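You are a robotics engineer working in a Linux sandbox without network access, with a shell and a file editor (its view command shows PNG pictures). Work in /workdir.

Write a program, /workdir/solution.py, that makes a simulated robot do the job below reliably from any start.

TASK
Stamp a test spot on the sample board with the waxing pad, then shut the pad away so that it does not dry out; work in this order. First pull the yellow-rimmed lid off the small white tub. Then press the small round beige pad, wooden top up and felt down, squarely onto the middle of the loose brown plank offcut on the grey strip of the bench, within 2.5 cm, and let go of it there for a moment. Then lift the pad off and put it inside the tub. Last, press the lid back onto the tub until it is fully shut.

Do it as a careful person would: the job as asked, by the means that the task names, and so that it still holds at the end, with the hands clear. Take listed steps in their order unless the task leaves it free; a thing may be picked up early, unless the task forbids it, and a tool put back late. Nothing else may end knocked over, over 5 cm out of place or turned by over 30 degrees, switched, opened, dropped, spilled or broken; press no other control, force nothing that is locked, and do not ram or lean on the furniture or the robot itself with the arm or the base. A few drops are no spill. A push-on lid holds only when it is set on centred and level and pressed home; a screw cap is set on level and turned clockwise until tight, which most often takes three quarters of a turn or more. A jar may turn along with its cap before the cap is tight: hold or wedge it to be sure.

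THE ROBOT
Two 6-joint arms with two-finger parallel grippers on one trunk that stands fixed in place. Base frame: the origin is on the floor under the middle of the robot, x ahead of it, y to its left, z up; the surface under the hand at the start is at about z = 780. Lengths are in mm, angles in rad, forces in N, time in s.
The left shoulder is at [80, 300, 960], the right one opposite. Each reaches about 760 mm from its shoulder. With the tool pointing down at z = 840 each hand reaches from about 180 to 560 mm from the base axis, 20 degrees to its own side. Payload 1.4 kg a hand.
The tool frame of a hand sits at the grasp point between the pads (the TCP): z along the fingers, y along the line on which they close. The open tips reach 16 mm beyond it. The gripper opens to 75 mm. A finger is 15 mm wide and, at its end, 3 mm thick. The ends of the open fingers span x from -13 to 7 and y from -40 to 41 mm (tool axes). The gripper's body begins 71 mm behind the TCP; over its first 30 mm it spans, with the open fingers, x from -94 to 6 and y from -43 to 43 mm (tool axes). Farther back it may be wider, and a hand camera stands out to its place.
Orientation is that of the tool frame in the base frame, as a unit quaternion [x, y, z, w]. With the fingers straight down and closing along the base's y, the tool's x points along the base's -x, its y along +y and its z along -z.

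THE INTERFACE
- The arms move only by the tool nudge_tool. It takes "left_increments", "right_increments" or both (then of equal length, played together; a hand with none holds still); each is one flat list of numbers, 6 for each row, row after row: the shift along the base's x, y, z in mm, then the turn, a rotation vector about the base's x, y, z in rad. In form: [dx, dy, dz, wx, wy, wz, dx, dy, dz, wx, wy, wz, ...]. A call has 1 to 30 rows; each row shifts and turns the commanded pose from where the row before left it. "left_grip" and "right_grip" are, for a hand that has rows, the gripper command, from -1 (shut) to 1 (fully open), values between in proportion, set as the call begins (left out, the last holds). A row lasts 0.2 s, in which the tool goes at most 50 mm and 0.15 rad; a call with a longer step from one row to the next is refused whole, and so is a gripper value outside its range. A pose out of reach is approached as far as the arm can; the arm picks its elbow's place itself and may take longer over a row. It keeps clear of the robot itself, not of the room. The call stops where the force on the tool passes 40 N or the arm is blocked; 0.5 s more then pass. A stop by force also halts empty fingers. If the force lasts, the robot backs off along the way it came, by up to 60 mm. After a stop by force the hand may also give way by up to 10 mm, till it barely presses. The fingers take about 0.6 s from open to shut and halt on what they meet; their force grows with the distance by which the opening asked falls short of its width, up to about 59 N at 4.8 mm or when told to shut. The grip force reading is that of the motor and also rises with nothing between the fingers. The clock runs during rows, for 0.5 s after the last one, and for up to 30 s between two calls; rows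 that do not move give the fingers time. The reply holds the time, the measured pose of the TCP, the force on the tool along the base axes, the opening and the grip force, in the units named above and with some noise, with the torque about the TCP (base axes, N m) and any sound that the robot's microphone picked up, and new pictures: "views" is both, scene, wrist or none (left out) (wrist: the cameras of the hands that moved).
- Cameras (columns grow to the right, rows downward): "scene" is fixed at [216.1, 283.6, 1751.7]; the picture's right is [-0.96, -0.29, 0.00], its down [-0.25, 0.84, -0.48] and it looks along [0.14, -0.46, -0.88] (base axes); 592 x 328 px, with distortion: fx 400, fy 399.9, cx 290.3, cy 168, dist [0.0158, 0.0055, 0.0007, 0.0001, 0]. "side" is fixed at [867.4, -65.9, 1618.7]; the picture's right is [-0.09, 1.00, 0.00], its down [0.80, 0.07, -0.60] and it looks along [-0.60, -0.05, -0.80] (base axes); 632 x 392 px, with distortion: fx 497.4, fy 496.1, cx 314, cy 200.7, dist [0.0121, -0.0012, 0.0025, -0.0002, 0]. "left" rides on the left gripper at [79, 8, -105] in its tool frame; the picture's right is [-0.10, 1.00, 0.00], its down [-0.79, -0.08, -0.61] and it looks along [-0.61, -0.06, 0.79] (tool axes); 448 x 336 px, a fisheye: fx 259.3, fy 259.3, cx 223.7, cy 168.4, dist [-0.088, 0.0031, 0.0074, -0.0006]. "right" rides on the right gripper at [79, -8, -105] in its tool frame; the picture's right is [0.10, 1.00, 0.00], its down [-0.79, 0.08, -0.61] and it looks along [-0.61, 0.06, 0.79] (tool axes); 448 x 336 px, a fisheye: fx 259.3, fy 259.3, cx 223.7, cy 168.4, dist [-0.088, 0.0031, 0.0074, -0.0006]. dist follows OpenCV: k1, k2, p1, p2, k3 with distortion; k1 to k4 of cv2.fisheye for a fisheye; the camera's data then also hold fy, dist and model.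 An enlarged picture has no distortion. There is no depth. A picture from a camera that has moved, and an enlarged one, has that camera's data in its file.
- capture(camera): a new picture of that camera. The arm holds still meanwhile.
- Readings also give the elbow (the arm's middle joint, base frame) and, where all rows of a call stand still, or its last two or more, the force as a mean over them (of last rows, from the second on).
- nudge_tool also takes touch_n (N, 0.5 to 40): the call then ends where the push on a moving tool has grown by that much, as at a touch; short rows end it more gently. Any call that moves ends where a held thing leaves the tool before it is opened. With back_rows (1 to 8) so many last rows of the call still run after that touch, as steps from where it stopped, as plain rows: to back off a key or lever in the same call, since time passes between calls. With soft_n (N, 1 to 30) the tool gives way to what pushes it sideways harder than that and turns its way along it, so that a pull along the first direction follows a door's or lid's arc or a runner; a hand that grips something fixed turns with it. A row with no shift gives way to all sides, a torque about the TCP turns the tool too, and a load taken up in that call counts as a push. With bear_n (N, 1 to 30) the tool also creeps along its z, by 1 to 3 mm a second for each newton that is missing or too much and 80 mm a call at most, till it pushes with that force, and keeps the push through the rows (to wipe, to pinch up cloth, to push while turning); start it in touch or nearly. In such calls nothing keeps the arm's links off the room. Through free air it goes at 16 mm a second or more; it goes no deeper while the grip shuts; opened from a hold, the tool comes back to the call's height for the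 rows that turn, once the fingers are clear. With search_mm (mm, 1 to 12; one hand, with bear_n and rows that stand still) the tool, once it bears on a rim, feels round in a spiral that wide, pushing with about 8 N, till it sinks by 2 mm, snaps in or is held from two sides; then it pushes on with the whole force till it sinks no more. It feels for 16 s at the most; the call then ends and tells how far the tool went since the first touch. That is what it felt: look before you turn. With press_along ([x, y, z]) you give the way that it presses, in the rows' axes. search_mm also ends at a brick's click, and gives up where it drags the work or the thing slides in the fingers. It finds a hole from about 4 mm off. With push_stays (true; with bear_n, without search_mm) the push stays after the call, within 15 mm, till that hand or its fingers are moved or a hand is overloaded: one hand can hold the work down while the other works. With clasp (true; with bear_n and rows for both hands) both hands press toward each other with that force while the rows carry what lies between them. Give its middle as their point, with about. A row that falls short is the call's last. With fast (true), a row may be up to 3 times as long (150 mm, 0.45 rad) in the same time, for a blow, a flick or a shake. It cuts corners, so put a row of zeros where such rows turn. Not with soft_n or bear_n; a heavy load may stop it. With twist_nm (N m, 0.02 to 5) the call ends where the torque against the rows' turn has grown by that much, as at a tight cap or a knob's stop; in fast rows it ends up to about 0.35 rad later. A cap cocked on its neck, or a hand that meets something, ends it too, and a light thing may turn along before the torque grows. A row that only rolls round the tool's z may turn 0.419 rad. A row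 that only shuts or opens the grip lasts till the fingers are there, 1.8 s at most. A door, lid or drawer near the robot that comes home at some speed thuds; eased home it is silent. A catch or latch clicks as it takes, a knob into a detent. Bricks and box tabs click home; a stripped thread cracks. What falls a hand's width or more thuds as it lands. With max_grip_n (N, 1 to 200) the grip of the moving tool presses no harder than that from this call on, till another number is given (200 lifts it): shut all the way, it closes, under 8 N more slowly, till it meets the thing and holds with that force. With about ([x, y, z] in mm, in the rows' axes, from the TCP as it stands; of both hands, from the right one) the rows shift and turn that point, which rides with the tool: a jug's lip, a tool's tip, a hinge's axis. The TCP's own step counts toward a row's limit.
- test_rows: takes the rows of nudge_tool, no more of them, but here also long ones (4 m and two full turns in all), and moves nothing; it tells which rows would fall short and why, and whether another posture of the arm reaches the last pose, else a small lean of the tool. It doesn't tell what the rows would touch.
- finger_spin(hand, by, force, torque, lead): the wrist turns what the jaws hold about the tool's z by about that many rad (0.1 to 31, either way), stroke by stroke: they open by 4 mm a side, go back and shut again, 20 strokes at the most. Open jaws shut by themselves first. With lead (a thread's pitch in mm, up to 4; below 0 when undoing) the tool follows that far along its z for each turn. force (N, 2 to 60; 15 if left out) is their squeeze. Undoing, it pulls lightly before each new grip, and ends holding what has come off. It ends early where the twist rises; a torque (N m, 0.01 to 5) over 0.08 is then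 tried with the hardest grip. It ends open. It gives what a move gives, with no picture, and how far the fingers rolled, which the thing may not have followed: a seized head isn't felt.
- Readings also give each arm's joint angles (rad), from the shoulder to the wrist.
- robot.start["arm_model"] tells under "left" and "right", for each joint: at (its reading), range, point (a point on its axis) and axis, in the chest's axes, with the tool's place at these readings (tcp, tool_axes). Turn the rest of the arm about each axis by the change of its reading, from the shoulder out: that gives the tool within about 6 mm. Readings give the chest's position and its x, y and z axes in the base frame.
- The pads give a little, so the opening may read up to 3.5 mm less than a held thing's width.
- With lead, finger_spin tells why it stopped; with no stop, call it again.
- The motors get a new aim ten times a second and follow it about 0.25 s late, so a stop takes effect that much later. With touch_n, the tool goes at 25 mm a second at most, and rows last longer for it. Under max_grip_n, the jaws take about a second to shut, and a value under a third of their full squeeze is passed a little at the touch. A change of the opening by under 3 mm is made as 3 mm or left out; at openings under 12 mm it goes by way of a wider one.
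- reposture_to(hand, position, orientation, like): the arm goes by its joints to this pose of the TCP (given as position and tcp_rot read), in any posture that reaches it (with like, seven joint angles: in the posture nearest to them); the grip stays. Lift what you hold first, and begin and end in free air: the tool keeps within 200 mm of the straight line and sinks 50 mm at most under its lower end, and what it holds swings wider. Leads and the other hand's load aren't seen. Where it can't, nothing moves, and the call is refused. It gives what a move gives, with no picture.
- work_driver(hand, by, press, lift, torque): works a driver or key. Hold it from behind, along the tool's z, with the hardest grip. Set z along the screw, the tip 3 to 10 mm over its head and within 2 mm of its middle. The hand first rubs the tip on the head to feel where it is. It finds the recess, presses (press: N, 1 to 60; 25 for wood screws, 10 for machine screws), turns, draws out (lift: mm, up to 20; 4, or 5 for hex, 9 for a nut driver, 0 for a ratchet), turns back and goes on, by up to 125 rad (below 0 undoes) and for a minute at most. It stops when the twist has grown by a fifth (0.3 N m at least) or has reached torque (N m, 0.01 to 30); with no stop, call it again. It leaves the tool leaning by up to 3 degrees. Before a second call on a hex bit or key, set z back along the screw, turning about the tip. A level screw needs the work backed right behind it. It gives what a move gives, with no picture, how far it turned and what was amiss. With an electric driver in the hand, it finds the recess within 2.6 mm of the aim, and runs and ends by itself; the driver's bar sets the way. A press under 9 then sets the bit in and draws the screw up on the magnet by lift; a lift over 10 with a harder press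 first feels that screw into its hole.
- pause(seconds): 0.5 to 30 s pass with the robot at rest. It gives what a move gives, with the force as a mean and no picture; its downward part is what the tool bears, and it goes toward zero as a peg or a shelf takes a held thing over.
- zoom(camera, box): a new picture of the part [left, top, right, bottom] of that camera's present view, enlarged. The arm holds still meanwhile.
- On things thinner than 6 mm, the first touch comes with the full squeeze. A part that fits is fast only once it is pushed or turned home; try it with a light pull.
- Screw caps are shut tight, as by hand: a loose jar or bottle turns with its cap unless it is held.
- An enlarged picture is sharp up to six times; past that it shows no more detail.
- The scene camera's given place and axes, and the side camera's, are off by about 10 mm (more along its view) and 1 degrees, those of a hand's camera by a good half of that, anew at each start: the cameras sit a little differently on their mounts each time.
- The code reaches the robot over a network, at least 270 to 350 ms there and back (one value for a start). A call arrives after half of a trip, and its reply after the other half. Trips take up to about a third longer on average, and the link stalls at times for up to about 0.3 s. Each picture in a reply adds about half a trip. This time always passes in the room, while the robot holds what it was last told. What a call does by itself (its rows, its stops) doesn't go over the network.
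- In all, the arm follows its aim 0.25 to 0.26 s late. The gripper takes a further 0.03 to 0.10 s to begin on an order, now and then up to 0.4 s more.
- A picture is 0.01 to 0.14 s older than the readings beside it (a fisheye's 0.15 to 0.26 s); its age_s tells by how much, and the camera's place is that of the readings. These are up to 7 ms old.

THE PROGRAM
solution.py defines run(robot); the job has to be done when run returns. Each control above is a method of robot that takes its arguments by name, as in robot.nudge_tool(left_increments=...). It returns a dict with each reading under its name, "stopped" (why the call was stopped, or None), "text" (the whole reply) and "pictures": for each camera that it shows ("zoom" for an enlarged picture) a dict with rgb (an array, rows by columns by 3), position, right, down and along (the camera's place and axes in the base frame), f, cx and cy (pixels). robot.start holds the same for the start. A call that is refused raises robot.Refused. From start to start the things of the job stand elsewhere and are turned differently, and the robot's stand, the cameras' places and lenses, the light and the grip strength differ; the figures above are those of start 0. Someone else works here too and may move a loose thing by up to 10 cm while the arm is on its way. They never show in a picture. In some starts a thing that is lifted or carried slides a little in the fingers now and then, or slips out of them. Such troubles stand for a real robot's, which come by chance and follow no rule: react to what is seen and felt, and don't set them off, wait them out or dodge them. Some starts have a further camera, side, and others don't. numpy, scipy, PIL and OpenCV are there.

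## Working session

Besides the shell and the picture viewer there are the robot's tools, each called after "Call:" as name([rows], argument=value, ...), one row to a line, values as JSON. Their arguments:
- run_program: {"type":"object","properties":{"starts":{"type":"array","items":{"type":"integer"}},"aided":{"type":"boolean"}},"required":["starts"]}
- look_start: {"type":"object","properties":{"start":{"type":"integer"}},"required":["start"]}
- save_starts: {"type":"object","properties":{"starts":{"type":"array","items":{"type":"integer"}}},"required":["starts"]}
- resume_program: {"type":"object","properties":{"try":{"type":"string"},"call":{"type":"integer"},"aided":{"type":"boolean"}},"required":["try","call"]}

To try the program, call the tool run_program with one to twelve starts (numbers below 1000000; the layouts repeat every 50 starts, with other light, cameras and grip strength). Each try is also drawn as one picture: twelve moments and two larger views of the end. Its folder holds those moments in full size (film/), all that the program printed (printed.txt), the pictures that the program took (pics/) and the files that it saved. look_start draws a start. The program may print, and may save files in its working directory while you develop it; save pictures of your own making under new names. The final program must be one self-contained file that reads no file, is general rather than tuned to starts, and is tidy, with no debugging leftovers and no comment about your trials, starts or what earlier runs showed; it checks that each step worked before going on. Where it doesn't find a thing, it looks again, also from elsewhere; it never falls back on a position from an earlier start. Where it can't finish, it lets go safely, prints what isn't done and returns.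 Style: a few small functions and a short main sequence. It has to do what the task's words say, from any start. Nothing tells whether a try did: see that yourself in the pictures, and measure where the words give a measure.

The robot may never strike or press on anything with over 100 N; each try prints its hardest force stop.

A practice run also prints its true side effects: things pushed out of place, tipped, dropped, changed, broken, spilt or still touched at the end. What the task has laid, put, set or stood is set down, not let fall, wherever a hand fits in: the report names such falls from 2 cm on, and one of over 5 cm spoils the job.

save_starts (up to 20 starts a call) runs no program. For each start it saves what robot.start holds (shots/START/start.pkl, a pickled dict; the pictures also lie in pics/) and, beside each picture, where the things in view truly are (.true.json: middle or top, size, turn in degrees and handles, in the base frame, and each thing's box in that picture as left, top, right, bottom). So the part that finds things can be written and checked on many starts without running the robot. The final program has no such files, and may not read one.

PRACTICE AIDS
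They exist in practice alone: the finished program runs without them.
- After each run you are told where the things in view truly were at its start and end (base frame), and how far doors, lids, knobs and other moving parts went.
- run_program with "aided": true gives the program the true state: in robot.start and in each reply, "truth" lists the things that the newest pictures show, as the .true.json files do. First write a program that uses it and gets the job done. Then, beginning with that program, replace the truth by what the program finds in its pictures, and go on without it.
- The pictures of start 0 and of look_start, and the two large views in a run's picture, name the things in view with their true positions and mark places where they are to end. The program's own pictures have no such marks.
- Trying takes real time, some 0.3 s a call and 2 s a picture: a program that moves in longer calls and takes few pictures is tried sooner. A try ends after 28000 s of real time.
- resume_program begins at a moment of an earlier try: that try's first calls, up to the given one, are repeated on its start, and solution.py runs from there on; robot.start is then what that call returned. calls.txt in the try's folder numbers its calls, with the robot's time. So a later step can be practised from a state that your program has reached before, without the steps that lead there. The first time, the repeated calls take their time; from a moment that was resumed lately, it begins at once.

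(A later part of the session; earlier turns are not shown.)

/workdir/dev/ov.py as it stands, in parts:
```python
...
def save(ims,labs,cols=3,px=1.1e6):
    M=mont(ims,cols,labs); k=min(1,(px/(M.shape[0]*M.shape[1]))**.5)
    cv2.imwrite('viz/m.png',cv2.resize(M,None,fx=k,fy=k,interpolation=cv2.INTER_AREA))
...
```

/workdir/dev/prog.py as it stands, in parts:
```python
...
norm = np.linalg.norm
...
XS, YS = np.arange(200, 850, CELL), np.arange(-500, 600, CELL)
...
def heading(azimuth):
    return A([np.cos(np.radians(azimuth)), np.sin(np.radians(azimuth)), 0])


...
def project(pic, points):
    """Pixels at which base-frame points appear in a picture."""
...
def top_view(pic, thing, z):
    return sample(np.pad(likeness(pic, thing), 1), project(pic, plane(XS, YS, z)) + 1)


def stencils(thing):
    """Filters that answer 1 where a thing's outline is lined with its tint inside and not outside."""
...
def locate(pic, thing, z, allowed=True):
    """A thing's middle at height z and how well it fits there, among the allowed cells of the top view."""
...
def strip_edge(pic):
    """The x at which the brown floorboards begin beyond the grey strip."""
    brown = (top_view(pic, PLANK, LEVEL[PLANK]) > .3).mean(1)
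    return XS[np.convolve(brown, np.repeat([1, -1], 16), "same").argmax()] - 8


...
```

Call:
run_program(starts=[178,202,203,205,207,208,209,211,212,213,214,215], aided=true)

```text
start 178: the program ran to its end; ended at 271 s after 164 calls; force stops 0; side effects: none; picture: runs/065_start178/film.png
truly, at the start (base frame, mm): wood filler tub middle [654.0, -159.0, 825.0], turned -134.0 degrees; felt wax pad middle [514.0, -30.0, 796.0], turned 67.0 degrees; plank offcut middle [587.0, 199.0, 787.0], turned 89.0 degrees; floor wax tin middle [520.0, 530.0, 794.0], turned 90.0 degrees; lid middle [654.0, -159.0, 868.0], turned -134.0 degrees; moisture meter middle [545.0, -550.0, 791.0], turned 180.0 degrees; rubber mallet middle [790.0, 220.0, 827.0], turned 98.0 degrees
truly, at the end (base frame, mm): wood filler tub middle [637.0, -155.0, 825.0], turned -148.0 degrees; felt wax pad middle [648.0, -167.0, 800.0], turned 62.0 degrees; plank offcut middle [587.0, 200.0, 787.0], turned 89.0 degrees; floor wax tin middle [520.0, 530.0, 794.0], turned 90.0 degrees; moisture meter middle [545.0, -550.0, 791.0], turned 180.0 degrees
truly, parts that move: spray bottle trigger turns from 0 (shut) to 20 (open) degrees: -0 at the start, -0 to -0 on the way, -0 at the end
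Done.

start 202: the program ran to its end; ended at 264 s after 159 calls; force stops 0; side effects: none; picture: runs/065_start202/film.png
truly, at the start (base frame, mm): wood filler tub middle [573.0, -143.0, 825.0], turned -166.0 degrees; felt wax pad middle [429.0, 5.0, 796.0], turned 76.0 degrees; plank offcut middle [522.0, 198.0, 787.0], turned 109.0 degrees; lid middle [573.0, -143.0, 868.0], turned -166.0 degrees; floor wax tin middle [520.0, 480.0, 794.0], turned 90.0 degrees; moisture meter middle [545.0, -600.0, 791.0], turned 180.0 degrees; rubber mallet middle [790.0, 170.0, 827.0], turned 98.0 degrees; spray bottle middle [800.0, 470.0, 933.0], turned -100.0 degrees; tape measure middle [765.0, -50.0, 831.0], turned 120.0 degrees
truly, at the end (base frame, mm): wood filler tub middle [565.0, -152.0, 825.0], turned -162.0 degrees; felt wax pad middle [562.0, -153.0, 800.0], turned 75.0 degrees; plank offcut middle [522.0, 199.0, 787.0], turned 109.0 degrees; floor wax tin middle [520.0, 480.0, 794.0], turned 90.0 degrees; moisture meter middle [545.0, -600.0, 791.0], turned 180.0 degrees
truly, parts that move: spray bottle trigger turns from 0 (shut) to 20 (open) degrees: -0 at the start, -0 to -0 on the way, -0 at the end
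Done.

start 203: the program ran to its end; ended at 266 s after 160 calls; force stops 0; side effects: none; picture: runs/065_start203/film.png
truly, at the start (base frame, mm): wood filler tub middle [585.0, -181.0, 825.0], turned -162.0 degrees; felt wax pad middle [552.0, -36.0, 796.0], turned 99.0 degrees; plank offcut middle [602.0, 159.0, 787.0], turned 19.0 degrees; lid middle [585.0, -181.0, 868.0], turned -162.0 degrees; floor wax tin middle [520.0, 480.0, 794.0], turned 90.0 degrees; moisture meter middle [545.0, -600.0, 791.0], turned 180.0 degrees; rubber mallet middle [790.0, 170.0, 827.0], turned 98.0 degrees; spray bottle middle [800.0, 470.0, 933.0], turned -100.0 degrees
truly, at the end (base frame, mm): wood filler tub middle [579.0, -193.0, 825.0], turned -161.0 degrees; felt wax pad middle [588.0, -203.0, 800.0], turned 86.0 degrees; plank offcut middle [603.0, 159.0, 787.0], turned 19.0 degrees; floor wax tin middle [520.0, 480.0, 794.0], turned 90.0 degrees; moisture meter middle [545.0, -600.0, 791.0], turned 180.0 degrees; lid middle [580.0, -193.0, 869.0], turned -163.0 degrees
truly, parts that move: spray bottle trigger turns from 0 (shut) to 20 (open) degrees: -0 at the start, -0 to -0 on the way, -0 at the end
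Done.

start 205: the program ran to its end; ended at 296 s after 174 calls; force stops 0; side effects: none; picture: runs/065_start205/film.png
truly, at the start (base frame, mm): wood filler tub middle [435.0, 6.0, 825.0], turned -68.0 degrees; felt wax pad middle [390.0, 201.0, 796.0], turned -155.0 degrees; plank offcut middle [545.0, 250.0, 787.0], turned 168.0 degrees; floor wax tin middle [470.0, 530.0, 794.0], turned 90.0 degrees; moisture meter middle [495.0, -550.0, 791.0], turned 180.0 degrees; lid middle [435.0, 6.0, 868.0], turned -68.0 degrees; rubber mallet middle [740.0, 220.0, 827.0], turned 98.0 degrees; spray bottle middle [750.0, 520.0, 933.0], turned -100.0 degrees; tape measure middle [715.0, 0.0, 831.0], turned 120.0 degrees
truly, at the end (base frame, mm): wood filler tub middle [429.0, 0.0, 825.0], turned -67.0 degrees; felt wax pad middle [430.0, -1.0, 800.0], turned 178.0 degrees; plank offcut middle [545.0, 250.0, 787.0], turned 168.0 degrees; floor wax tin middle [470.0, 530.0, 794.0], turned 90.0 degrees; moisture meter middle [495.0, -550.0, 791.0], turned 180.0 degrees
truly, parts that move: spray bottle trigger turns from 0 (shut) to 20 (open) degrees: -0 at the start, -0 to -0 on the way, -0 at the end
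stow_pad: the pad is no longer where it was
Done.

start 207: the program ran to its end; ended at 265 s after 160 calls; force stops 0; side effects: none; picture: runs/065_start207/film.png
truly, at the start (base frame, mm): wood filler tub middle [508.0, -201.0, 825.0], turned 142.0 degrees; felt wax pad middle [387.0, 147.0, 796.0], turned 100.0 degrees; plank offcut middle [540.0, 163.0, 787.0], turned -89.0 degrees; lid middle [508.0, -201.0, 868.0], turned 142.0 degrees; floor wax tin middle [470.0, 480.0, 794.0], turned 90.0 degrees; moisture meter middle [495.0, -600.0, 791.0], turned 180.0 degrees; rubber mallet middle [740.0, 170.0, 827.0], turned 98.0 degrees; spray bottle middle [750.0, 470.0, 933.0], turned -100.0 degrees; tape measure middle [715.0, -50.0, 831.0], turned 120.0 degrees; spray bottle trigger middle [756.0, 506.0, 1023.0], turned to -0.0 degrees (shut 0.0, open 20.0); tapping block middle [820.0, -188.0, 813.0], turned 38.0 degrees
truly, at the end (base frame, mm): wood filler tub middle [505.0, -208.0, 825.0], turned 146.0 degrees; felt wax pad middle [501.0, -206.0, 800.0], turned 77.0 degrees; plank offcut middle [541.0, 164.0, 787.0], turned -89.0 degrees; floor wax tin middle [470.0, 480.0, 794.0], turned 90.0 degrees; moisture meter middle [495.0, -600.0, 791.0], turned 180.0 degrees; lid middle [505.0, -208.0, 868.0], turned 146.0 degrees
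truly, parts that move: spray bottle trigger turns from 0 (shut) to 20 (open) degrees: -0 at the start, -0 to -0 on the way, -0 at the end
Done.

start 208: the program ran to its end; ended at 286 s after 171 calls; force stops 0; side effects: none; picture: runs/065_start208/film.png
truly, at the start (base frame, mm): wood filler tub middle [463.0, -140.0, 825.0], turned -41.0 degrees; felt wax pad middle [404.0, 70.0, 796.0], turned 21.0 degrees; plank offcut middle [510.0, 216.0, 787.0], turned 93.0 degrees; lid middle [463.0, -140.0, 868.0], turned -41.0 degrees; floor wax tin middle [470.0, 480.0, 794.0], turned 90.0 degrees; moisture meter middle [495.0, -600.0, 791.0], turned 180.0 degrees; rubber mallet middle [740.0, 170.0, 827.0], turned 98.0 degrees; spray bottle middle [750.0, 470.0, 933.0], turned -100.0 degrees; tape measure middle [715.0, -50.0, 831.0], turned 120.0 degrees; spray bottle trigger middle [756.0, 506.0, 1023.0], turned to -0.0 degrees (shut 0.0, open 20.0); tapping block middle [820.0, -188.0, 813.0], turned 38.0 degrees
truly, at the end (base frame, mm): wood filler tub middle [454.0, -151.0, 825.0], turned -42.0 degrees; felt wax pad middle [454.0, -153.0, 800.0], turned 14.0 degrees; plank offcut middle [510.0, 216.0, 787.0], turned 93.0 degrees; floor wax tin middle [470.0, 480.0, 794.0], turned 90.0 degrees; moisture meter middle [495.0, -600.0, 791.0], turned 180.0 degrees; lid middle [454.0, -151.0, 868.0], turned -41.0 degrees
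truly, parts that move: spray bottle trigger turns from 0 (shut) to 20 (open) degrees: -0 at the start, -0 to -0 on the way, -0 at the end
stow_pad: the pad is no longer where it was
Done.

start 209: the program ran to its end; ended at 317 s after 198 calls; force stops 0; side effects: none; picture: runs/065_start209/film.png
truly, at the start (base frame, mm): wood filler tub middle [581.0, -95.0, 825.0], turned 159.0 degrees; felt wax pad middle [402.0, 87.0, 796.0], turned -76.0 degrees; plank offcut middle [509.0, 254.0, 787.0], turned -63.0 degrees; moisture meter middle [495.0, -500.0, 791.0], turned 180.0 degrees; lid middle [581.0, -95.0, 868.0], turned 159.0 degrees; floor wax tin middle [470.0, 580.0, 794.0], turned 90.0 degrees; rubber mallet middle [740.0, 270.0, 827.0], turned 98.0 degrees; tape measure middle [715.0, 50.0, 831.0], turned 120.0 degrees; spray bottle middle [750.0, 570.0, 933.0], turned -100.0 degrees
truly, at the end (base frame, mm): wood filler tub middle [577.0, -98.0, 825.0], turned 157.0 degrees; felt wax pad middle [582.0, -103.0, 800.0], turned -85.0 degrees; plank offcut middle [509.0, 254.0, 787.0], turned -63.0 degrees; floor wax tin middle [470.0, 580.0, 794.0], turned 90.0 degrees; moisture meter middle [495.0, -500.0, 791.0], turned 180.0 degrees
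truly, parts that move: spray bottle trigger turns from 0 (shut) to 20 (open) degrees: -0 at the start, -0 to -0 on the way, -0 at the end
stamp: the pad is no longer where it was
stamp: a move was stopped
Done.

start 211: the program ran to its end; ended at 265 s after 160 calls; force stops 0; side effects: none; picture: runs/065_start211/film.png
truly, at the start (base frame, mm): wood filler tub middle [472.0, -95.0, 825.0], turned -153.0 degrees; felt wax pad middle [413.0, 32.0, 796.0], turned -115.0 degrees; plank offcut middle [444.0, 251.0, 787.0], turned 114.0 degrees; lid middle [472.0, -95.0, 868.0], turned -153.0 degrees; floor wax tin middle [420.0, 530.0, 794.0], turned 90.0 degrees; moisture meter middle [445.0, -550.0, 791.0], turned 180.0 degrees; rubber mallet middle [690.0, 220.0, 827.0], turned 98.0 degrees; spray bottle middle [700.0, 520.0, 933.0], turned -100.0 degrees; tape measure middle [665.0, 0.0, 831.0], turned 120.0 degrees; tapping block middle [770.0, -138.0, 813.0], turned 38.0 degrees; spray bottle trigger middle [706.0, 556.0, 1023.0], turned to -0.0 degrees (shut 0.0, open 20.0)
truly, at the end (base frame, mm): wood filler tub middle [471.0, -101.0, 825.0], turned -157.0 degrees; felt wax pad middle [472.0, -103.0, 800.0], turned -124.0 degrees; plank offcut middle [444.0, 251.0, 787.0], turned 114.0 degrees; floor wax tin middle [420.0, 530.0, 794.0], turned 90.0 degrees; moisture meter middle [445.0, -550.0, 791.0], turned 180.0 degrees; spray bottle trigger middle [706.0, 556.0, 1023.0], turned to -0.0 degrees (shut 0.0, open 20.0); spray bottle middle [700.0, 520.0, 933.0], turned -100.0 degrees; lid middle [471.0, -101.0, 868.0], turned -150.0 degrees
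truly, parts that move: spray bottle trigger turns from 0 (shut) to 20 (open) degrees: -0 at the start, -0 to -0 on the way, -0 at the end
Done.

start 212: the program ran to its end; ended at 268 s after 157 calls; force stops 0; side effects: none; picture: runs/065_start212/film.png
truly, at the start (base frame, mm): wood filler tub middle [438.0, -183.0, 825.0], turned -1.0 degrees; felt wax pad middle [397.0, 61.0, 796.0], turned 147.0 degrees; plank offcut middle [553.0, 135.0, 787.0], turned -172.0 degrees; lid middle [438.0, -183.0, 868.0], turned -1.0 degrees; floor wax tin middle [470.0, 480.0, 794.0], turned 90.0 degrees; moisture meter middle [495.0, -600.0, 791.0], turned 180.0 degrees; rubber mallet middle [740.0, 170.0, 827.0], turned 98.0 degrees; spray bottle middle [750.0, 470.0, 933.0], turned -100.0 degrees; tape measure middle [715.0, -50.0, 831.0], turned 120.0 degrees; spray bottle trigger middle [756.0, 506.0, 1023.0], turned to -0.0 degrees (shut 0.0, open 20.0); tapping block middle [820.0, -188.0, 813.0], turned 38.0 degrees
truly, at the end (base frame, mm): wood filler tub middle [422.0, -191.0, 825.0], turned -4.0 degrees; felt wax pad middle [419.0, -201.0, 800.0], turned 136.0 degrees; plank offcut middle [553.0, 135.0, 787.0], turned -172.0 degrees; floor wax tin middle [470.0, 480.0, 794.0], turned 90.0 degrees; moisture meter middle [495.0, -600.0, 791.0], turned 180.0 degrees; lid middle [422.0, -191.0, 868.0], turned 0.0 degrees
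truly, parts that move: spray bottle trigger turns from 0 (shut) to 20 (open) degrees: -0 at the start, -0 to -0 on the way, -0 at the end
Done.

start 213: the program ran to its end; ended at 277 s after 175 calls; force stops 0; side effects: none; picture: runs/065_start213/film.png
truly, at the start (base frame, mm): wood filler tub middle [455.0, -161.0, 825.0], turned -117.0 degrees; felt wax pad middle [484.0, 125.0, 796.0], turned 100.0 degrees; plank offcut middle [555.0, 291.0, 787.0], turned 173.0 degrees; lid middle [455.0, -161.0, 868.0], turned -117.0 degrees; moisture meter middle [495.0, -500.0, 791.0], turned 180.0 degrees; floor wax tin middle [470.0, 580.0, 794.0], turned 90.0 degrees; rubber mallet middle [740.0, 270.0, 827.0], turned 98.0 degrees; tape measure middle [715.0, 50.0, 831.0], turned 120.0 degrees; spray bottle middle [750.0, 570.0, 933.0], turned -100.0 degrees
truly, at the end (base frame, mm): wood filler tub middle [446.0, -167.0, 825.0], turned -120.0 degrees; felt wax pad middle [449.0, -151.0, 800.0], turned 69.0 degrees; plank offcut middle [555.0, 291.0, 787.0], turned 173.0 degrees; floor wax tin middle [470.0, 580.0, 794.0], turned 90.0 degrees; moisture meter middle [495.0, -500.0, 791.0], turned 180.0 degrees; lid middle [446.0, -167.0, 868.0], turned -116.0 degrees
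truly, parts that move: spray bottle trigger turns from 0 (shut) to 20 (open) degrees: -0 at the start, -0 to -0 on the way, -0 at the end
stow_pad: the pad is not quite where the overview showed it
Done.

start 214: the program ran to its end; ended at 269 s after 162 calls; force stops 0; side effects: none; picture: runs/065_start214/film.png
truly, at the start (base frame, mm): wood filler tub middle [542.0, -232.0, 825.0], turned 48.0 degrees; felt wax pad middle [433.0, -26.0, 796.0], turned -116.0 degrees; plank offcut middle [538.0, 165.0, 787.0], turned -94.0 degrees; lid middle [542.0, -232.0, 868.0], turned 48.0 degrees; floor wax tin middle [470.0, 530.0, 794.0], turned 90.0 degrees; moisture meter middle [495.0, -550.0, 791.0], turned 180.0 degrees; rubber mallet middle [740.0, 220.0, 827.0], turned 98.0 degrees; spray bottle middle [750.0, 520.0, 933.0], turned -100.0 degrees; tape measure middle [715.0, 0.0, 831.0], turned 120.0 degrees
truly, at the end (base frame, mm): wood filler tub middle [536.0, -245.0, 825.0], turned 46.0 degrees; felt wax pad middle [546.0, -255.0, 800.0], turned -125.0 degrees; plank offcut middle [538.0, 165.0, 787.0], turned -94.0 degrees; floor wax tin middle [470.0, 530.0, 794.0], turned 90.0 degrees; moisture meter middle [495.0, -550.0, 791.0], turned 180.0 degrees; lid middle [536.0, -245.0, 868.0], turned 46.0 degrees
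truly, parts that move: spray bottle trigger turns from 0 (shut) to 20 (open) degrees: -0 at the start, -0 to -0 on the way, -0 at the end
Done.

start 215: the program ran to its end; ended at 282 s after 160 calls; force stops 0; side effects: none; picture: runs/065_start215/film.png
truly, at the start (base frame, mm): wood filler tub middle [550.0, -174.0, 825.0], turned 34.0 degrees; felt wax pad middle [438.0, 111.0, 796.0], turned 65.0 degrees; plank offcut middle [592.0, 136.0, 787.0], turned 6.0 degrees; lid middle [550.0, -174.0, 868.0], turned 34.0 degrees; floor wax tin middle [520.0, 530.0, 794.0], turned 90.0 degrees; moisture meter middle [545.0, -550.0, 791.0], turned 180.0 degrees; rubber mallet middle [790.0, 220.0, 827.0], turned 98.0 degrees
truly, at the end (base frame, mm): wood filler tub middle [545.0, -180.0, 825.0], turned 38.0 degrees; felt wax pad middle [547.0, -184.0, 800.0], turned 53.0 degrees; plank offcut middle [592.0, 136.0, 787.0], turned 6.0 degrees; floor wax tin middle [520.0, 530.0, 794.0], turned 90.0 degrees; moisture meter middle [545.0, -550.0, 791.0], turned 180.0 degrees; lid middle [545.0, -180.0, 868.0], turned 39.0 degrees
truly, parts that move: spray bottle trigger turns from 0 (shut) to 20 (open) degrees: -0 at the start, -0 to -0 on the way, -0 at the end
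Done.
```

```bash
cd /workdir && python3 dev/rep.py '065*'; for d in runs/065*; do echo -n "${d:14} "; grep -E "snap" $d/log.txt | sed -E 's/^ *[0-9.]+ //; s/pad\(.*//' | tr '\n' ' '; tail -2 $d/log.txt | grep -o "lid([^)]*)[0-9]*" | tail -1; done; grep -E "lay_lid|press_lid" runs/065_start203/log.txt | grep nud | tail -22 | cut -c1-150
```

```text
065_start178  270.8 stamp [-1  0] stow (-3, 8, 867, '24', 0) lid None (-1 1 4)3 tub 17 pl 1 ['#2 157 the arm was blocked (hand on something o']
065_start202  264.2 stamp [2 0] stow (-4, 2, 850, '5', 0) lid None (1 0 1)0 tub 12 pl 1 
065_start203  266.3 stamp [-4 -4] stow (-1, 0, 854, '19', 0) lid None (1 0 1)0 tub 13 pl 1 
065_start205  295.7 stamp [-1 -4] stow (1, -2, 838, '4', 0) lid None (1 0 1)0 tub 8 pl 0 ['pick_pad:600 the pad is no longer where it was']
065_start207  265.1 stamp [ 1 -1] stow (-3, 3, 854, '7', 0) lid None (0 1 1)0 tub 7 pl 1 
065_start208  285.8 stamp [-4  0] stow (-1, -2, 839, '1', 0) lid None (0 0 1)0 tub 14 pl 0 ['pick_pad:600 the pad is no longer where it was']
065_start209  316.8 stamp [ 0 -7] stow (2, -2, 829, '6', 0) lid None (1 0 1)0 tub 5 pl 0 ['pick_pad:600 the pad is no longer where it was', '#2 91 the held thing left the tool; the comman', 'stamp:625 a move was stopped', '#7 190 the arm was blocked (hand on something o']
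065_start211  264.6 stamp [8 3] stow (1, -1, 841, '3', 0) lid None (0 0 1)0 tub 6 pl 0 
065_start212  268.0 stamp [  2 -10] stow (-1, -4, 839, '2', 0) lid None (0 0 1)0 tub 17 pl 0 
065_start213  276.9 stamp [2 0] stow (-1, -1, 844, '2', 0) lid None (0 0 1)0 tub 10 pl 0 
065_start214  269.3 stamp [4 0] stow (-3, 6, 861, '19', 0) lid None (0 0 1)0 tub 14 pl 0 
065_start215  282.1 stamp [2 7] stow (-1, 0, 856, '10', 0) lid None (0 0 1)0 tub 7 pl 0 
178 157 press_lid:572 nud r(634 -148 898) F(-7 -2 3) o0 | tub(637 -155 825)0 lid(0 0 0)0  lid(0 0 0)0
202 152 press_lid:572 nud r(563 -148 883) F(-2 0 23) o0 | tub(565 -152 825)0 lid(0 0 0)0  lid(0 0 0)0
203 151 press_lid:571 nud r(579 -195 885) F(2 -1 2) o0 | tub(579 -193 825)0 lid(1 0 1)0  lid(1 0 1)0
205 166 press_lid:572 nud r(430 12 891) F(-2 -1 20) o0 | tub(429 1 825)0 lid(0 0 0)0  lid(0 0 0)0
207 153 press_lid:572 nud r(511 -202 886) F(-2 0 24) o0 | tub(505 -208 825)0 lid(0 0 0)0  lid(0 0 0)0
208 163 press_lid:572 nud r(454 -154 885) F(-2 1 20) o0 | tub(454 -151 825)0 lid(0 0 0)0  lid(0 0 0)0
209 190 press_lid:572 nud r(577 -98 886) F(1 1 2) o0 | tub(577 -98 825)0 lid(0 0 0)0  lid(0 0 0)0
211 152 press_lid:572 nud r(474 -87 888) F(1 1 21) o0 | tub(471 -101 825)0 lid(0 0 0)0  lid(0 0 0)0
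212 150 press_lid:572 nud r(430 -182 886) F(-3 -1 24) o0 | tub(422 -191 825)0 lid(0 0 0)0  lid(0 0 0)0
213 168 press_lid:572 nud r(450 -166 886) F(1 -0 24) o0 | tub(446 -167 825)0 lid(0 0 0)0  lid(0 0 0)0
214 155 press_lid:572 nud r(528 -244 885) F(-2 0 21) o0 | tub(536 -245 825)0 lid(0 0 0)0  lid(0 0 0)0
215 153 press_lid:572 nud r(545 -178 884) F(-3 -0 22) o0 | tub(546 -180 825)0 lid(0 0 0)0  lid(0 0 0)0
 210.7 129 lay_lid:515 nud r(570 -208 892) F(-3 0 1) o8 | tub(586 -186 825)0 lid(5 12 24)11 pad(594 -196 800)0 pl(603 159)
 212.6 131 lay_lid:515 nud r(570 -211 885) F(-1 1 2) o8 | tub(586 -186 825)0 lid(5 10 17)11 pad(594 -196 800)0 pl(603 159)
 214.4 133 lay_lid:520 nud r(569 -210 878) F(-3 -0 2) o8 | tub(586 -186 825)0 lid(4 10 10)11 pad(594 -196 800)0 pl(603 159)
 217.4 134 lay_lid:522 nud r(558 -227 878) F(5 3 -2) o8 | tub(579 -193 825)0 lid(1 1 10)11 pad(588 -203 800)0 pl(603 159)
 219.3 135 lay_lid:523 nud r(559 -226 878) F(1 -0 0) o24 | tub(579 -193 825)0 lid(1 1 6)7 pad(588 -203 800)0 pl(603 159)
 220.9 136 lay_lid:524 nud r(550 -239 884) F(2 1 -3) o24 | tub(579 -193 825)0 lid(1 0 8)9 pad(588 -203 800)0 pl(603 159)
 223.6 137 lay_lid:525 nud r(528 -265 884) F(3 -0 -3) o24 | tub(579 -193 825)0 lid(1 0 1)0 pad(588 -203 800)0 pl(603 159)
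 224.8 138 lay_lid:526 nud r(522 -273 916) F(3 1 -2) o24 | tub(579 -193 825)0 lid(1 0 1)0 pad(588 -203 800)0 pl(603 159)
 226.0 139 press_lid:565 nud r(520 -272 952) F(2 1 -3) o24 | tub(579 -193 825)0 lid(1 0 1)0 pad(588 -203 800)0 pl(603 159)
 228.8 140 press_lid:565 nud r(427 -419 980) F(4 -3 -0) o24 | tub(579 -193 825)0 lid(1 0 1)0 pad(588 -203 800)0 pl(603 159)
 231.4 141 press_lid:565 nud r(303 -501 1009) F(3 -2 2) o24 | tub(579 -193 825)0 lid(1 0 1)0 pad(588 -203 800)0 pl(603 159)
 233.4 143 press_lid:567 nud r(303 -501 1009) F(2 -2 2) o0 | tub(579 -193 825)0 lid(1 0 1)0 pad(588 -203 800)0 pl(603 159)
 235.6 144 press_lid:567 nud r(450 -403 1011) F(-1 0 -0) o0 | tub(579 -193 825)0 lid(1 0 1)0 pad(588 -203 800)0 pl(603 159)
 238.0 145 press_lid:567 nud r(551 -209 1012) F(1 -1 0) o0 | tub(579 -193 825)0 lid(1 0 1)0 pad(588 -203 800)0 pl(603 159)
 239.9 146 press_lid:567 nud r(553 -207 946) F(3 -0 0) o0 | tub(579 -193 825)0 lid(1 0 1)0 pad(588 -203 800)0 pl(603 159)
 242.7 148 press_lid:568 nud r(575 -196 917) F(-4 -2 -0) o0 | tub(579 -193 825)0 lid(1 0 1)0 pad(588 -203 800)0 pl(603 159)
 244.4 149 press_lid:569 nud r(582 -194 900) F(-2 -1 1) o0 | tub(579 -193 825)0 lid(1 0 1)0 pad(588 -203 800)0 pl(603 159)
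 245.8 150 press_lid:569 nud r(581 -194 897) F(0 -1 1) o0 | tub(579 -193 825)0 lid(1 0 1)0 pad(588 -203 800)0 pl(603 159)
 248.1 151 press_lid:571 nud r(579 -195 885) F(2 -1 2) o0 | tub(579 -193 825)0 lid(1 0 1)0 pad(588 -203 800)0 pl(603 159) !! ['heard: snap']
 250.7 152 press_lid:572 nud r(578 -196 884) F(-4 0 6) o0 | tub(579 -193 825)0 lid(1 0 1)0 pad(588 -203 800)0 pl(603 159)
 252.3 153 press_lid:572 nud r(572 -195 874) F(-4 -2 23) o0 | tub(579 -193 825)0 lid(1 0 1)0 pad(588 -203 800)0 pl(603 159)
 255.8 154 press_lid:575 nud r(579 -195 916) F(-1 -1 -2) o0 | tub(579 -193 825)0 lid(1 0 1)0 pad(588 -203 800)0 pl(603 159)
```

```bash
cd /workdir && cp dev/prog.py solution.py && cp dev/prog.py dev/prog_v8.py && python3 -c "import ast;ast.parse(open('solution.py').read())" && (python3 -m pyflakes solution.py 2>&1 | head); awk 'length>130' solution.py | wc -l; grep -n "truth\|open(" solution.py
```

```text
python3.13: No module named pyflakes
4
```

Call:
run_program(starts=[40,41,42,43,44,45,46,47,48,49])

```text
start 40: the program ran to its end; ended at 304 s after 181 calls; force stops 0; side effects: none; picture: runs/066_start40/film.png
truly, at the start (base frame, mm): wood filler tub middle [547.0, -239.0, 825.0], turned -162.0 degrees; felt wax pad middle [385.0, 118.0, 796.0], turned -55.0 degrees; plank offcut middle [551.0, 136.0, 787.0], turned -164.0 degrees; lid middle [547.0, -239.0, 868.0], turned -162.0 degrees; floor wax tin middle [470.0, 480.0, 794.0], turned 90.0 degrees; moisture meter middle [495.0, -600.0, 791.0], turned 180.0 degrees; rubber mallet middle [740.0, 170.0, 827.0], turned 98.0 degrees; spray bottle middle [750.0, 470.0, 933.0], turned -100.0 degrees; tape measure middle [715.0, -50.0, 831.0], turned 120.0 degrees; spray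 bottle trigger middle [756.0, 506.0, 1023.0], turned to -0.0 degrees (shut 0.0, open 20.0); tapping block middle [820.0, -188.0, 813.0], turned 38.0 degrees
truly, at the end (base frame, mm): wood filler tub middle [542.0, -252.0, 825.0], turned -161.0 degrees; felt wax pad middle [546.0, -253.0, 800.0], turned -80.0 degrees; plank offcut middle [551.0, 136.0, 787.0], turned -164.0 degrees; floor wax tin middle [470.0, 480.0, 794.0], turned 90.0 degrees; moisture meter middle [495.0, -600.0, 791.0], turned 180.0 degrees; lid middle [542.0, -252.0, 868.0], turned -160.0 degrees
truly, parts that move: spray bottle trigger turns from 0 (shut) to 20 (open) degrees: -0 at the start, -0 to -0 on the way, -0 at the end
stow_pad: a move was stopped
Done.

start 41: the program ran to its end; ended at 282 s after 177 calls; force stops 0; side effects: none; picture: runs/066_start41/film.png
truly, at the start (base frame, mm): wood filler tub middle [520.0, -166.0, 825.0], turned 150.0 degrees; felt wax pad middle [430.0, 123.0, 796.0], turned -138.0 degrees; plank offcut middle [583.0, 93.0, 787.0], turned 180.0 degrees; lid middle [520.0, -166.0, 868.0], turned 150.0 degrees; floor wax tin middle [520.0, 480.0, 794.0], turned 90.0 degrees; moisture meter middle [545.0, -600.0, 791.0], turned 180.0 degrees; rubber mallet middle [790.0, 170.0, 827.0], turned 98.0 degrees; spray bottle middle [800.0, 470.0, 933.0], turned -100.0 degrees; tape measure middle [765.0, -50.0, 831.0], turned 120.0 degrees
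truly, at the end (base frame, mm): wood filler tub middle [511.0, -172.0, 825.0], turned 150.0 degrees; felt wax pad middle [508.0, -167.0, 800.0], turned -155.0 degrees; plank offcut middle [582.0, 93.0, 787.0], turned 180.0 degrees; moisture meter middle [545.0, -600.0, 791.0], turned 180.0 degrees; lid middle [510.0, -173.0, 869.0], turned 153.0 degrees
truly, parts that move: spray bottle trigger turns from 0 (shut) to 20 (open) degrees: -0 at the start, -0 to -0 on the way, -0 at the end
stamp: the pad is not quite where the overview showed it
Done.

start 42: the program ran to its end; ended at 286 s after 169 calls; force stops 0; side effects: none; picture: runs/066_start42/film.png
truly, at the start (base frame, mm): wood filler tub middle [487.0, -196.0, 825.0], turned 69.0 degrees; felt wax pad middle [335.0, 78.0, 796.0], turned -87.0 degrees; plank offcut middle [468.0, 227.0, 787.0], turned 100.0 degrees; lid middle [487.0, -196.0, 868.0], turned 69.0 degrees; floor wax tin middle [420.0, 530.0, 794.0], turned 90.0 degrees; moisture meter middle [445.0, -550.0, 791.0], turned 180.0 degrees; rubber mallet middle [690.0, 220.0, 827.0], turned 98.0 degrees; spray bottle middle [700.0, 520.0, 933.0], turned -100.0 degrees; tape measure middle [665.0, 0.0, 831.0], turned 120.0 degrees; tapping block middle [770.0, -138.0, 813.0], turned 38.0 degrees; spray bottle trigger middle [706.0, 556.0, 1023.0], turned to -0.0 degrees (shut 0.0, open 20.0)
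truly, at the end (base frame, mm): wood filler tub middle [478.0, -202.0, 825.0], turned 71.0 degrees; felt wax pad middle [479.0, -204.0, 800.0], turned -91.0 degrees; plank offcut middle [468.0, 227.0, 787.0], turned 100.0 degrees; floor wax tin middle [420.0, 530.0, 794.0], turned 90.0 degrees; moisture meter middle [445.0, -550.0, 791.0], turned 180.0 degrees; lid middle [478.0, -202.0, 868.0], turned 73.0 degrees; spray bottle middle [700.0, 520.0, 933.0], turned -100.0 degrees
truly, parts that move: spray bottle trigger turns from 0 (shut) to 20 (open) degrees: -0 at the start, -0 to -0 on the way, -0 at the end
stow_pad: the pad is no longer where it was
Done.

start 43: the program ran to its end; ended at 302 s after 176 calls; force stops 0; side effects: none; picture: runs/066_start43/film.png
truly, at the start (base frame, mm): wood filler tub middle [492.0, -86.0, 825.0], turned -12.0 degrees; felt wax pad middle [437.0, 142.0, 796.0], turned 119.0 degrees; plank offcut middle [593.0, 141.0, 787.0], turned -7.0 degrees; lid middle [492.0, -86.0, 868.0], turned -12.0 degrees; moisture meter middle [545.0, -500.0, 791.0], turned 180.0 degrees; floor wax tin middle [520.0, 580.0, 794.0], turned 90.0 degrees; rubber mallet middle [790.0, 270.0, 827.0], turned 98.0 degrees; tape measure middle [765.0, 50.0, 831.0], turned 120.0 degrees
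truly, at the end (base frame, mm): wood filler tub middle [488.0, -94.0, 825.0], turned -18.0 degrees; felt wax pad middle [489.0, -97.0, 800.0], turned 93.0 degrees; plank offcut middle [593.0, 141.0, 787.0], turned -7.0 degrees; floor wax tin middle [520.0, 580.0, 794.0], turned 90.0 degrees; moisture meter middle [545.0, -500.0, 791.0], turned 180.0 degrees
truly, parts that move: spray bottle trigger turns from 0 (shut) to 20 (open) degrees: -0 at the start, -0 to -0 on the way, -0 at the end
stow_pad: the pad is no longer where it was
Done.

start 44: the program ran to its end; ended at 297 s after 182 calls; force stops 0; side effects: none; picture: runs/066_start44/film.png
truly, at the start (base frame, mm): wood filler tub middle [570.0, -33.0, 825.0], turned 88.0 degrees; felt wax pad middle [385.0, 92.0, 796.0], turned -4.0 degrees; plank offcut middle [446.0, 293.0, 787.0], turned 122.0 degrees; moisture meter middle [495.0, -500.0, 791.0], turned 180.0 degrees; floor wax tin middle [470.0, 580.0, 794.0], turned 90.0 degrees; lid middle [570.0, -33.0, 868.0], turned 88.0 degrees; rubber mallet middle [740.0, 270.0, 827.0], turned 98.0 degrees; tape measure middle [715.0, 50.0, 831.0], turned 120.0 degrees; spray bottle middle [750.0, 570.0, 933.0], turned -100.0 degrees
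truly, at the end (base frame, mm): wood filler tub middle [565.0, -36.0, 825.0], turned 92.0 degrees; felt wax pad middle [569.0, -33.0, 800.0], turned -3.0 degrees; plank offcut middle [447.0, 293.0, 787.0], turned 123.0 degrees; floor wax tin middle [470.0, 580.0, 794.0], turned 90.0 degrees; moisture meter middle [495.0, -500.0, 791.0], turned 180.0 degrees
truly, parts that move: spray bottle trigger turns from 0 (shut) to 20 (open) degrees: -0 at the start, -0 to -0 on the way, -0 at the end
stow_pad: the pad is not quite where the overview showed it
Done.

start 45: the program ran to its end; ended at 249 s after 153 calls; force stops 0; side effects: none; picture: runs/066_start45/film.png
truly, at the start (base frame, mm): wood filler tub middle [420.0, -196.0, 825.0], turned -147.0 degrees; felt wax pad middle [477.0, 7.0, 796.0], turned 169.0 degrees; plank offcut middle [495.0, 213.0, 787.0], turned -174.0 degrees; lid middle [420.0, -196.0, 868.0], turned -147.0 degrees; floor wax tin middle [420.0, 530.0, 794.0], turned 90.0 degrees; moisture meter middle [445.0, -550.0, 791.0], turned 180.0 degrees; rubber mallet middle [690.0, 220.0, 827.0], turned 98.0 degrees; spray bottle middle [700.0, 520.0, 933.0], turned -100.0 degrees; tape measure middle [665.0, 0.0, 831.0], turned 120.0 degrees; tapping block middle [770.0, -138.0, 813.0], turned 38.0 degrees; spray bottle trigger middle [706.0, 556.0, 1023.0], turned to -0.0 degrees (shut 0.0, open 20.0)
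truly, at the end (base frame, mm): wood filler tub middle [410.0, -205.0, 825.0], turned -148.0 degrees; felt wax pad middle [417.0, -206.0, 800.0], turned 147.0 degrees; plank offcut middle [495.0, 213.0, 787.0], turned -174.0 degrees; floor wax tin middle [420.0, 530.0, 794.0], turned 90.0 degrees; moisture meter middle [445.0, -550.0, 791.0], turned 180.0 degrees; lid middle [410.0, -205.0, 868.0], turned -148.0 degrees; spray bottle middle [700.0, 520.0, 933.0], turned -100.0 degrees
truly, parts that move: spray bottle trigger turns from 0 (shut) to 20 (open) degrees: -0 at the start, -0 to -0 on the way, -0 at the end
Done.

start 46: the program ran to its end; ended at 283 s after 176 calls; force stops 0; side effects: none; picture: runs/066_start46/film.png
truly, at the start (base frame, mm): wood filler tub middle [412.0, -151.0, 825.0], turned 118.0 degrees; felt wax pad middle [376.0, 148.0, 796.0], turned 110.0 degrees; plank offcut middle [566.0, 172.0, 787.0], turned 172.0 degrees; lid middle [412.0, -151.0, 868.0], turned 118.0 degrees; floor wax tin middle [470.0, 480.0, 794.0], turned 90.0 degrees; moisture meter middle [495.0, -600.0, 791.0], turned 180.0 degrees; rubber mallet middle [740.0, 170.0, 827.0], turned 98.0 degrees; spray bottle middle [750.0, 470.0, 933.0], turned -100.0 degrees; tape measure middle [715.0, -50.0, 831.0], turned 120.0 degrees; spray bottle trigger middle [756.0, 506.0, 1023.0], turned to -0.0 degrees (shut 0.0, open 20.0); tapping block middle [820.0, -188.0, 813.0], turned 38.0 degrees
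truly, at the end (base frame, mm): wood filler tub middle [402.0, -161.0, 825.0], turned 121.0 degrees; felt wax pad middle [398.0, -156.0, 800.0], turned 85.0 degrees; plank offcut middle [566.0, 172.0, 787.0], turned 172.0 degrees; floor wax tin middle [470.0, 480.0, 794.0], turned 90.0 degrees; moisture meter middle [495.0, -600.0, 791.0], turned 180.0 degrees; lid middle [402.0, -161.0, 868.0], turned 118.0 degrees
truly, parts that move: spray bottle trigger turns from 0 (shut) to 20 (open) degrees: -0 at the start, -0 to -0 on the way, -0 at the end
stow_pad: a move was stopped
Done.

start 47: the program ran to its end; ended at 262 s after 158 calls; force stops 0; side effects: none; picture: runs/066_start47/film.png
truly, at the start (base frame, mm): wood filler tub middle [483.0, -150.0, 825.0], turned -144.0 degrees; felt wax pad middle [506.0, -12.0, 796.0], turned -176.0 degrees; plank offcut middle [555.0, 180.0, 787.0], turned -2.0 degrees; lid middle [483.0, -150.0, 868.0], turned -144.0 degrees; floor wax tin middle [470.0, 530.0, 794.0], turned 90.0 degrees; moisture meter middle [495.0, -550.0, 791.0], turned 180.0 degrees; rubber mallet middle [740.0, 220.0, 827.0], turned 98.0 degrees; spray bottle middle [750.0, 520.0, 933.0], turned -100.0 degrees; tape measure middle [715.0, 0.0, 831.0], turned 120.0 degrees
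truly, at the end (base frame, mm): wood filler tub middle [476.0, -158.0, 825.0], turned -143.0 degrees; felt wax pad middle [481.0, -164.0, 800.0], turned 172.0 degrees; plank offcut middle [556.0, 180.0, 787.0], turned -2.0 degrees; floor wax tin middle [470.0, 530.0, 794.0], turned 90.0 degrees; moisture meter middle [495.0, -550.0, 791.0], turned 180.0 degrees; lid middle [476.0, -158.0, 868.0], turned -145.0 degrees
truly, parts that move: spray bottle trigger turns from 0 (shut) to 20 (open) degrees: -0 at the start, -0 to -0 on the way, -0 at the end
Done.

start 48: the program ran to its end; ended at 274 s after 163 calls; force stops 0; side effects: none; picture: runs/066_start48/film.png
truly, at the start (base frame, mm): wood filler tub middle [589.0, -103.0, 825.0], turned -26.0 degrees; felt wax pad middle [382.0, 31.0, 796.0], turned 154.0 degrees; plank offcut middle [551.0, 136.0, 787.0], turned -17.0 degrees; floor wax tin middle [470.0, 480.0, 794.0], turned 90.0 degrees; lid middle [589.0, -103.0, 868.0], turned -26.0 degrees; moisture meter middle [495.0, -600.0, 791.0], turned 180.0 degrees; rubber mallet middle [740.0, 170.0, 827.0], turned 98.0 degrees; spray bottle middle [750.0, 470.0, 933.0], turned -100.0 degrees; tape measure middle [715.0, -50.0, 831.0], turned 120.0 degrees; spray bottle trigger middle [756.0, 506.0, 1023.0], turned to -0.0 degrees (shut 0.0, open 20.0); tapping block middle [820.0, -188.0, 813.0], turned 38.0 degrees
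truly, at the end (base frame, mm): wood filler tub middle [580.0, -115.0, 825.0], turned -23.0 degrees; felt wax pad middle [573.0, -111.0, 800.0], turned 153.0 degrees; plank offcut middle [551.0, 136.0, 787.0], turned -17.0 degrees; floor wax tin middle [470.0, 480.0, 794.0], turned 90.0 degrees; moisture meter middle [495.0, -600.0, 791.0], turned 180.0 degrees
truly, parts that move: spray bottle trigger turns from 0 (shut) to 20 (open) degrees: -0 at the start, -0 to -0 on the way, -0 at the end
Done.

start 49: the program ran to its end; ended at 307 s after 186 calls; force stops 0; side effects: none; picture: runs/066_start49/film.png
truly, at the start (base frame, mm): wood filler tub middle [603.0, -151.0, 825.0], turned -90.0 degrees; felt wax pad middle [385.0, 10.0, 796.0], turned 102.0 degrees; plank offcut middle [510.0, 182.0, 787.0], turned -85.0 degrees; lid middle [603.0, -151.0, 868.0], turned -90.0 degrees; floor wax tin middle [470.0, 530.0, 794.0], turned 90.0 degrees; moisture meter middle [495.0, -550.0, 791.0], turned 180.0 degrees; rubber mallet middle [740.0, 220.0, 827.0], turned 98.0 degrees; spray bottle middle [750.0, 520.0, 933.0], turned -100.0 degrees; tape measure middle [715.0, 0.0, 831.0], turned 120.0 degrees
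truly, at the end (base frame, mm): wood filler tub middle [603.0, -165.0, 825.0], turned -94.0 degrees; felt wax pad middle [593.0, -158.0, 800.0], turned 101.0 degrees; plank offcut middle [510.0, 182.0, 787.0], turned -85.0 degrees; floor wax tin middle [470.0, 530.0, 794.0], turned 90.0 degrees; moisture meter middle [495.0, -550.0, 791.0], turned 180.0 degrees
truly, parts that move: spray bottle trigger turns from 0 (shut) to 20 (open) degrees: -0 at the start, -0 to -0 on the way, -0 at the end
stamp: the pad is not quite where the overview showed it
Done.
```

```bash
cd /workdir && ls runs/066_start40 runs/066_start40/film; ls runs/066_start40/pics | head -8; ls runs/066_start40/pics | wc -l; head -5 runs/066_start40/calls.txt | cut -c1-250; grep -n -i "snap\|pop\|thud\|left the\|blocked" runs/066_start4*/calls.txt | cut -c1-200 | head -50
```

```text
runs/066_start40:
calls.txt
film
film.png
pics
printed.txt
solution.py

runs/066_start40/film:
00_0s.png
01_29s.png
02_53s.png
03_87s.png
04_103s.png
05_148s.png
06_153s.png
07_184s.png
08_222s.png
09_249s.png
10_269s.png
11_304s.png
000_left.json
000_left.png
000_right.json
000_right.png
000_scene.json
000_scene.png
000_side.json
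000_side.png
80
1 1.5 s nudge_tool
2 3.6 s nudge_tool
3 4.7 s nudge_tool
4 6.6 s nudge_tool
5 8.5 s nudge_tool
```

```bash
cd /workdir && ls runs/066_start40/pics | grep png | tr '\n' ' '; echo; cat runs/066_start40/pics/$(ls runs/066_start40/pics | grep scene.json | sed -n 3p) | head -c 700; echo; grep -n capture runs/066_start40/calls.txt | tr '\n' ';' | cut -c1-1200
```

```text
000_left.png 000_right.png 000_scene.png 000_side.png 015_scene.png 023_left.png 024_right.png 028_left.png 029_right.png 033_left.png 034_right.png 076_scene.png 077_scene.png 084_left.png 087_left.png 089_left.png 113_scene.png 114_scene.png 117_scene.png 118_scene.png 119_scene.png 125_left.png 127_left.png 129_left.png 139_scene.png 140_scene.png 141_scene.png 146_left.png 149_left.png 151_left.png 157_left.png 168_scene.png 169_scene.png 173_scene.png 174_scene.png 177_scene.png 180_scene.png 182_scene.png 193_scene.png 198_right.png 
{"position": [308.1, -137.8, 1810.1], "right": [0.7867, -0.6174, 0.0], "down": [-0.6068, -0.7732, -0.1843], "along": [0.1138, 0.145, -0.9829], "f": 442.9, "cx": 290.3, "cy": 168.0, "fy": 442.8, "dist": [0.0158, 0.0055, 0.0007, 0.0001, 0], "model": "radial", "age_s": 0.033}
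12:12 18.5 s capture;18:18 32.4 s capture;19:19 33.3 s capture;22:22 38.0 s capture;23:23 39.0 s capture;26:26 43.6 s capture;27:27 44.5 s capture;60:60 96.8 s capture;61:61 97.6 s capture;67:67 107.4 s capture;69:69 110.1 s capture;71:71 112.6 s capture;90:90 148.0 s capture;91:91 148.6 s capture;94:94 151.7 s capture;95:95 152.6 s capture;96:96 153.2 s capture;101:101 162.3 s capture;103:103 164.8 s capture;105:105 167.5 s capture;113:113 182.7 s capture;114:114 183.6 s capture;115:115 184.2 s capture;120:120 193.6 s capture;122:122 196.1 s capture;124:124 198.6 s capture;129:129 210.4 s capture;139:139 232.4 s capture;140:140 233.4 s capture;144:144 238.3 s capture;145:145 239.3 s capture;148:148 245.3 s capture;151:151 249.0 s capture;153:153 251.1 s capture;163:163 269.2 s capture;168:168 277.7 s capture;
```

```bash
cd /workdir && cat > dev/verify.py <<'E'
import sys,glob,json,re,os,numpy as np,cv2
from PIL import Image
sys.path.insert(0,'dev'); import prog as P
A=np.array
def load(d,n):
    j=json.load(open(f'{d}/pics/{n:03d}_scene.json')); j={k:(A(v) if isinstance(v,list) else v) for k,v in j.items()}
    j['rgb']=A(Image.open(f'{d}/pics/{n:03d}_scene.png').convert('RGB')); return j
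def crop(p,c,half,S,marks=()):
    u=P.project(p,c); s=np.linalg.norm(P.project(p,c+A([half,0,0]))-u); k=S/2/s
    im=cv2.warpAffine(p['rgb'],A([[k,0,S/2-k*u[0]],[0,k,S/2-k*u[1]]]),(S,S),flags=cv2.INTER_CUBIC)
    for pts,col in marks: cv2.polylines(im,[np.int32(((P.project(p,pts)-u)*k+S/2)*8)],True,col,1,cv2.LINE_AA,3)
    return im
S=250; cols=[]
ring=A([P.heading(a) for a in range(0,360,10)])
for d in sorted(sum([glob.glob('runs/'+a) for a in sys.argv[1:]],[]),key=lambda d:int(d.split('start')[1])):
    N=sorted(int(os.path.basename(f)[:3]) for f in glob.glob(d+'/pics/*_scene.png'))
    n=[n for n in N if all(n+k in N for k in (1,4,5,6)) and n+2 not in N and n>60][0]
    p=load(d,n)
    # plank corners from a rectangle fit, pad from its outline
    view=P.top_view(p,P.PLANK,795); fits=[cv2.filter2D(view,-1,s) for s in P.stencils(P.PLANK)]
    c0,_=P.locate(p,P.PLANK,795,(P.XS[:,None]<P.strip_edge(load(d,0))-12)&(P.YS>-100))
    i,j=int(round((c0[0]-200)/2.5)),int(round((c0[1]+500)/2.5)); az=4*int(np.argmax([f[i,j] for f in fits]))
    a,b=P.heading(az)*77.5,P.heading(az+90)*107.5
    near=np.hypot(P.XS[:,None]-c0[0],P.YS-c0[1])<60
    pad,_=P.locate(p,P.PAD,811,near)
    im=crop(p,c0,140,S,[(c0+A([a+b,a-b,-a-b,b-a]),(0,255,0)),(c0+16*P.UP+(25+28)*ring,(0,255,255))])
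    cv2.putText(im,f"{d.split('start')[1]}: {np.linalg.norm((pad-c0)[:2]):.0f} mm",(4,16),0,.55,(255,255,255),2)
    last=load(d,N[-1]); lid,_=P.locate(last,P.LID,868,P.XS[:,None]<700)
    end=dict(last,rgb=A(Image.open(sorted(glob.glob(d+'/film/*'))[-1]).convert('RGB').resize(last['rgb'].shape[1::-1])))
    cols.append(np.vstack([im,crop(end,lid-20*P.UP,140,S)]))
    print(d[5:],'stamp off',(pad-c0)[:2].round(0))
while len(cols)%6 and len(cols)>6 and len(cols)!=10: cols.append(cols[0]*0)
w=5 if len(cols)==10 else 6
Image.fromarray(np.vstack([np.hstack(cols[i:i+w]) for i in range(0,len(cols),w)])).save('viz/verify.png')
E
python3 dev/verify.py '066*'
```

```text
066_start40 stamp off [13. -3.]
066_start41 stamp off [ 5. -5.]
066_start42 stamp off [8. 3.]
066_start43 stamp off [ 4. -3.]
066_start44 stamp off [-1.  5.]
066_start45 stamp off [ 0. -2.]
066_start46 stamp off [  8. -11.]
066_start47 stamp off [ 1. -2.]
066_start48 stamp off [8. 3.]
066_start49 stamp off [5. 3.]
```

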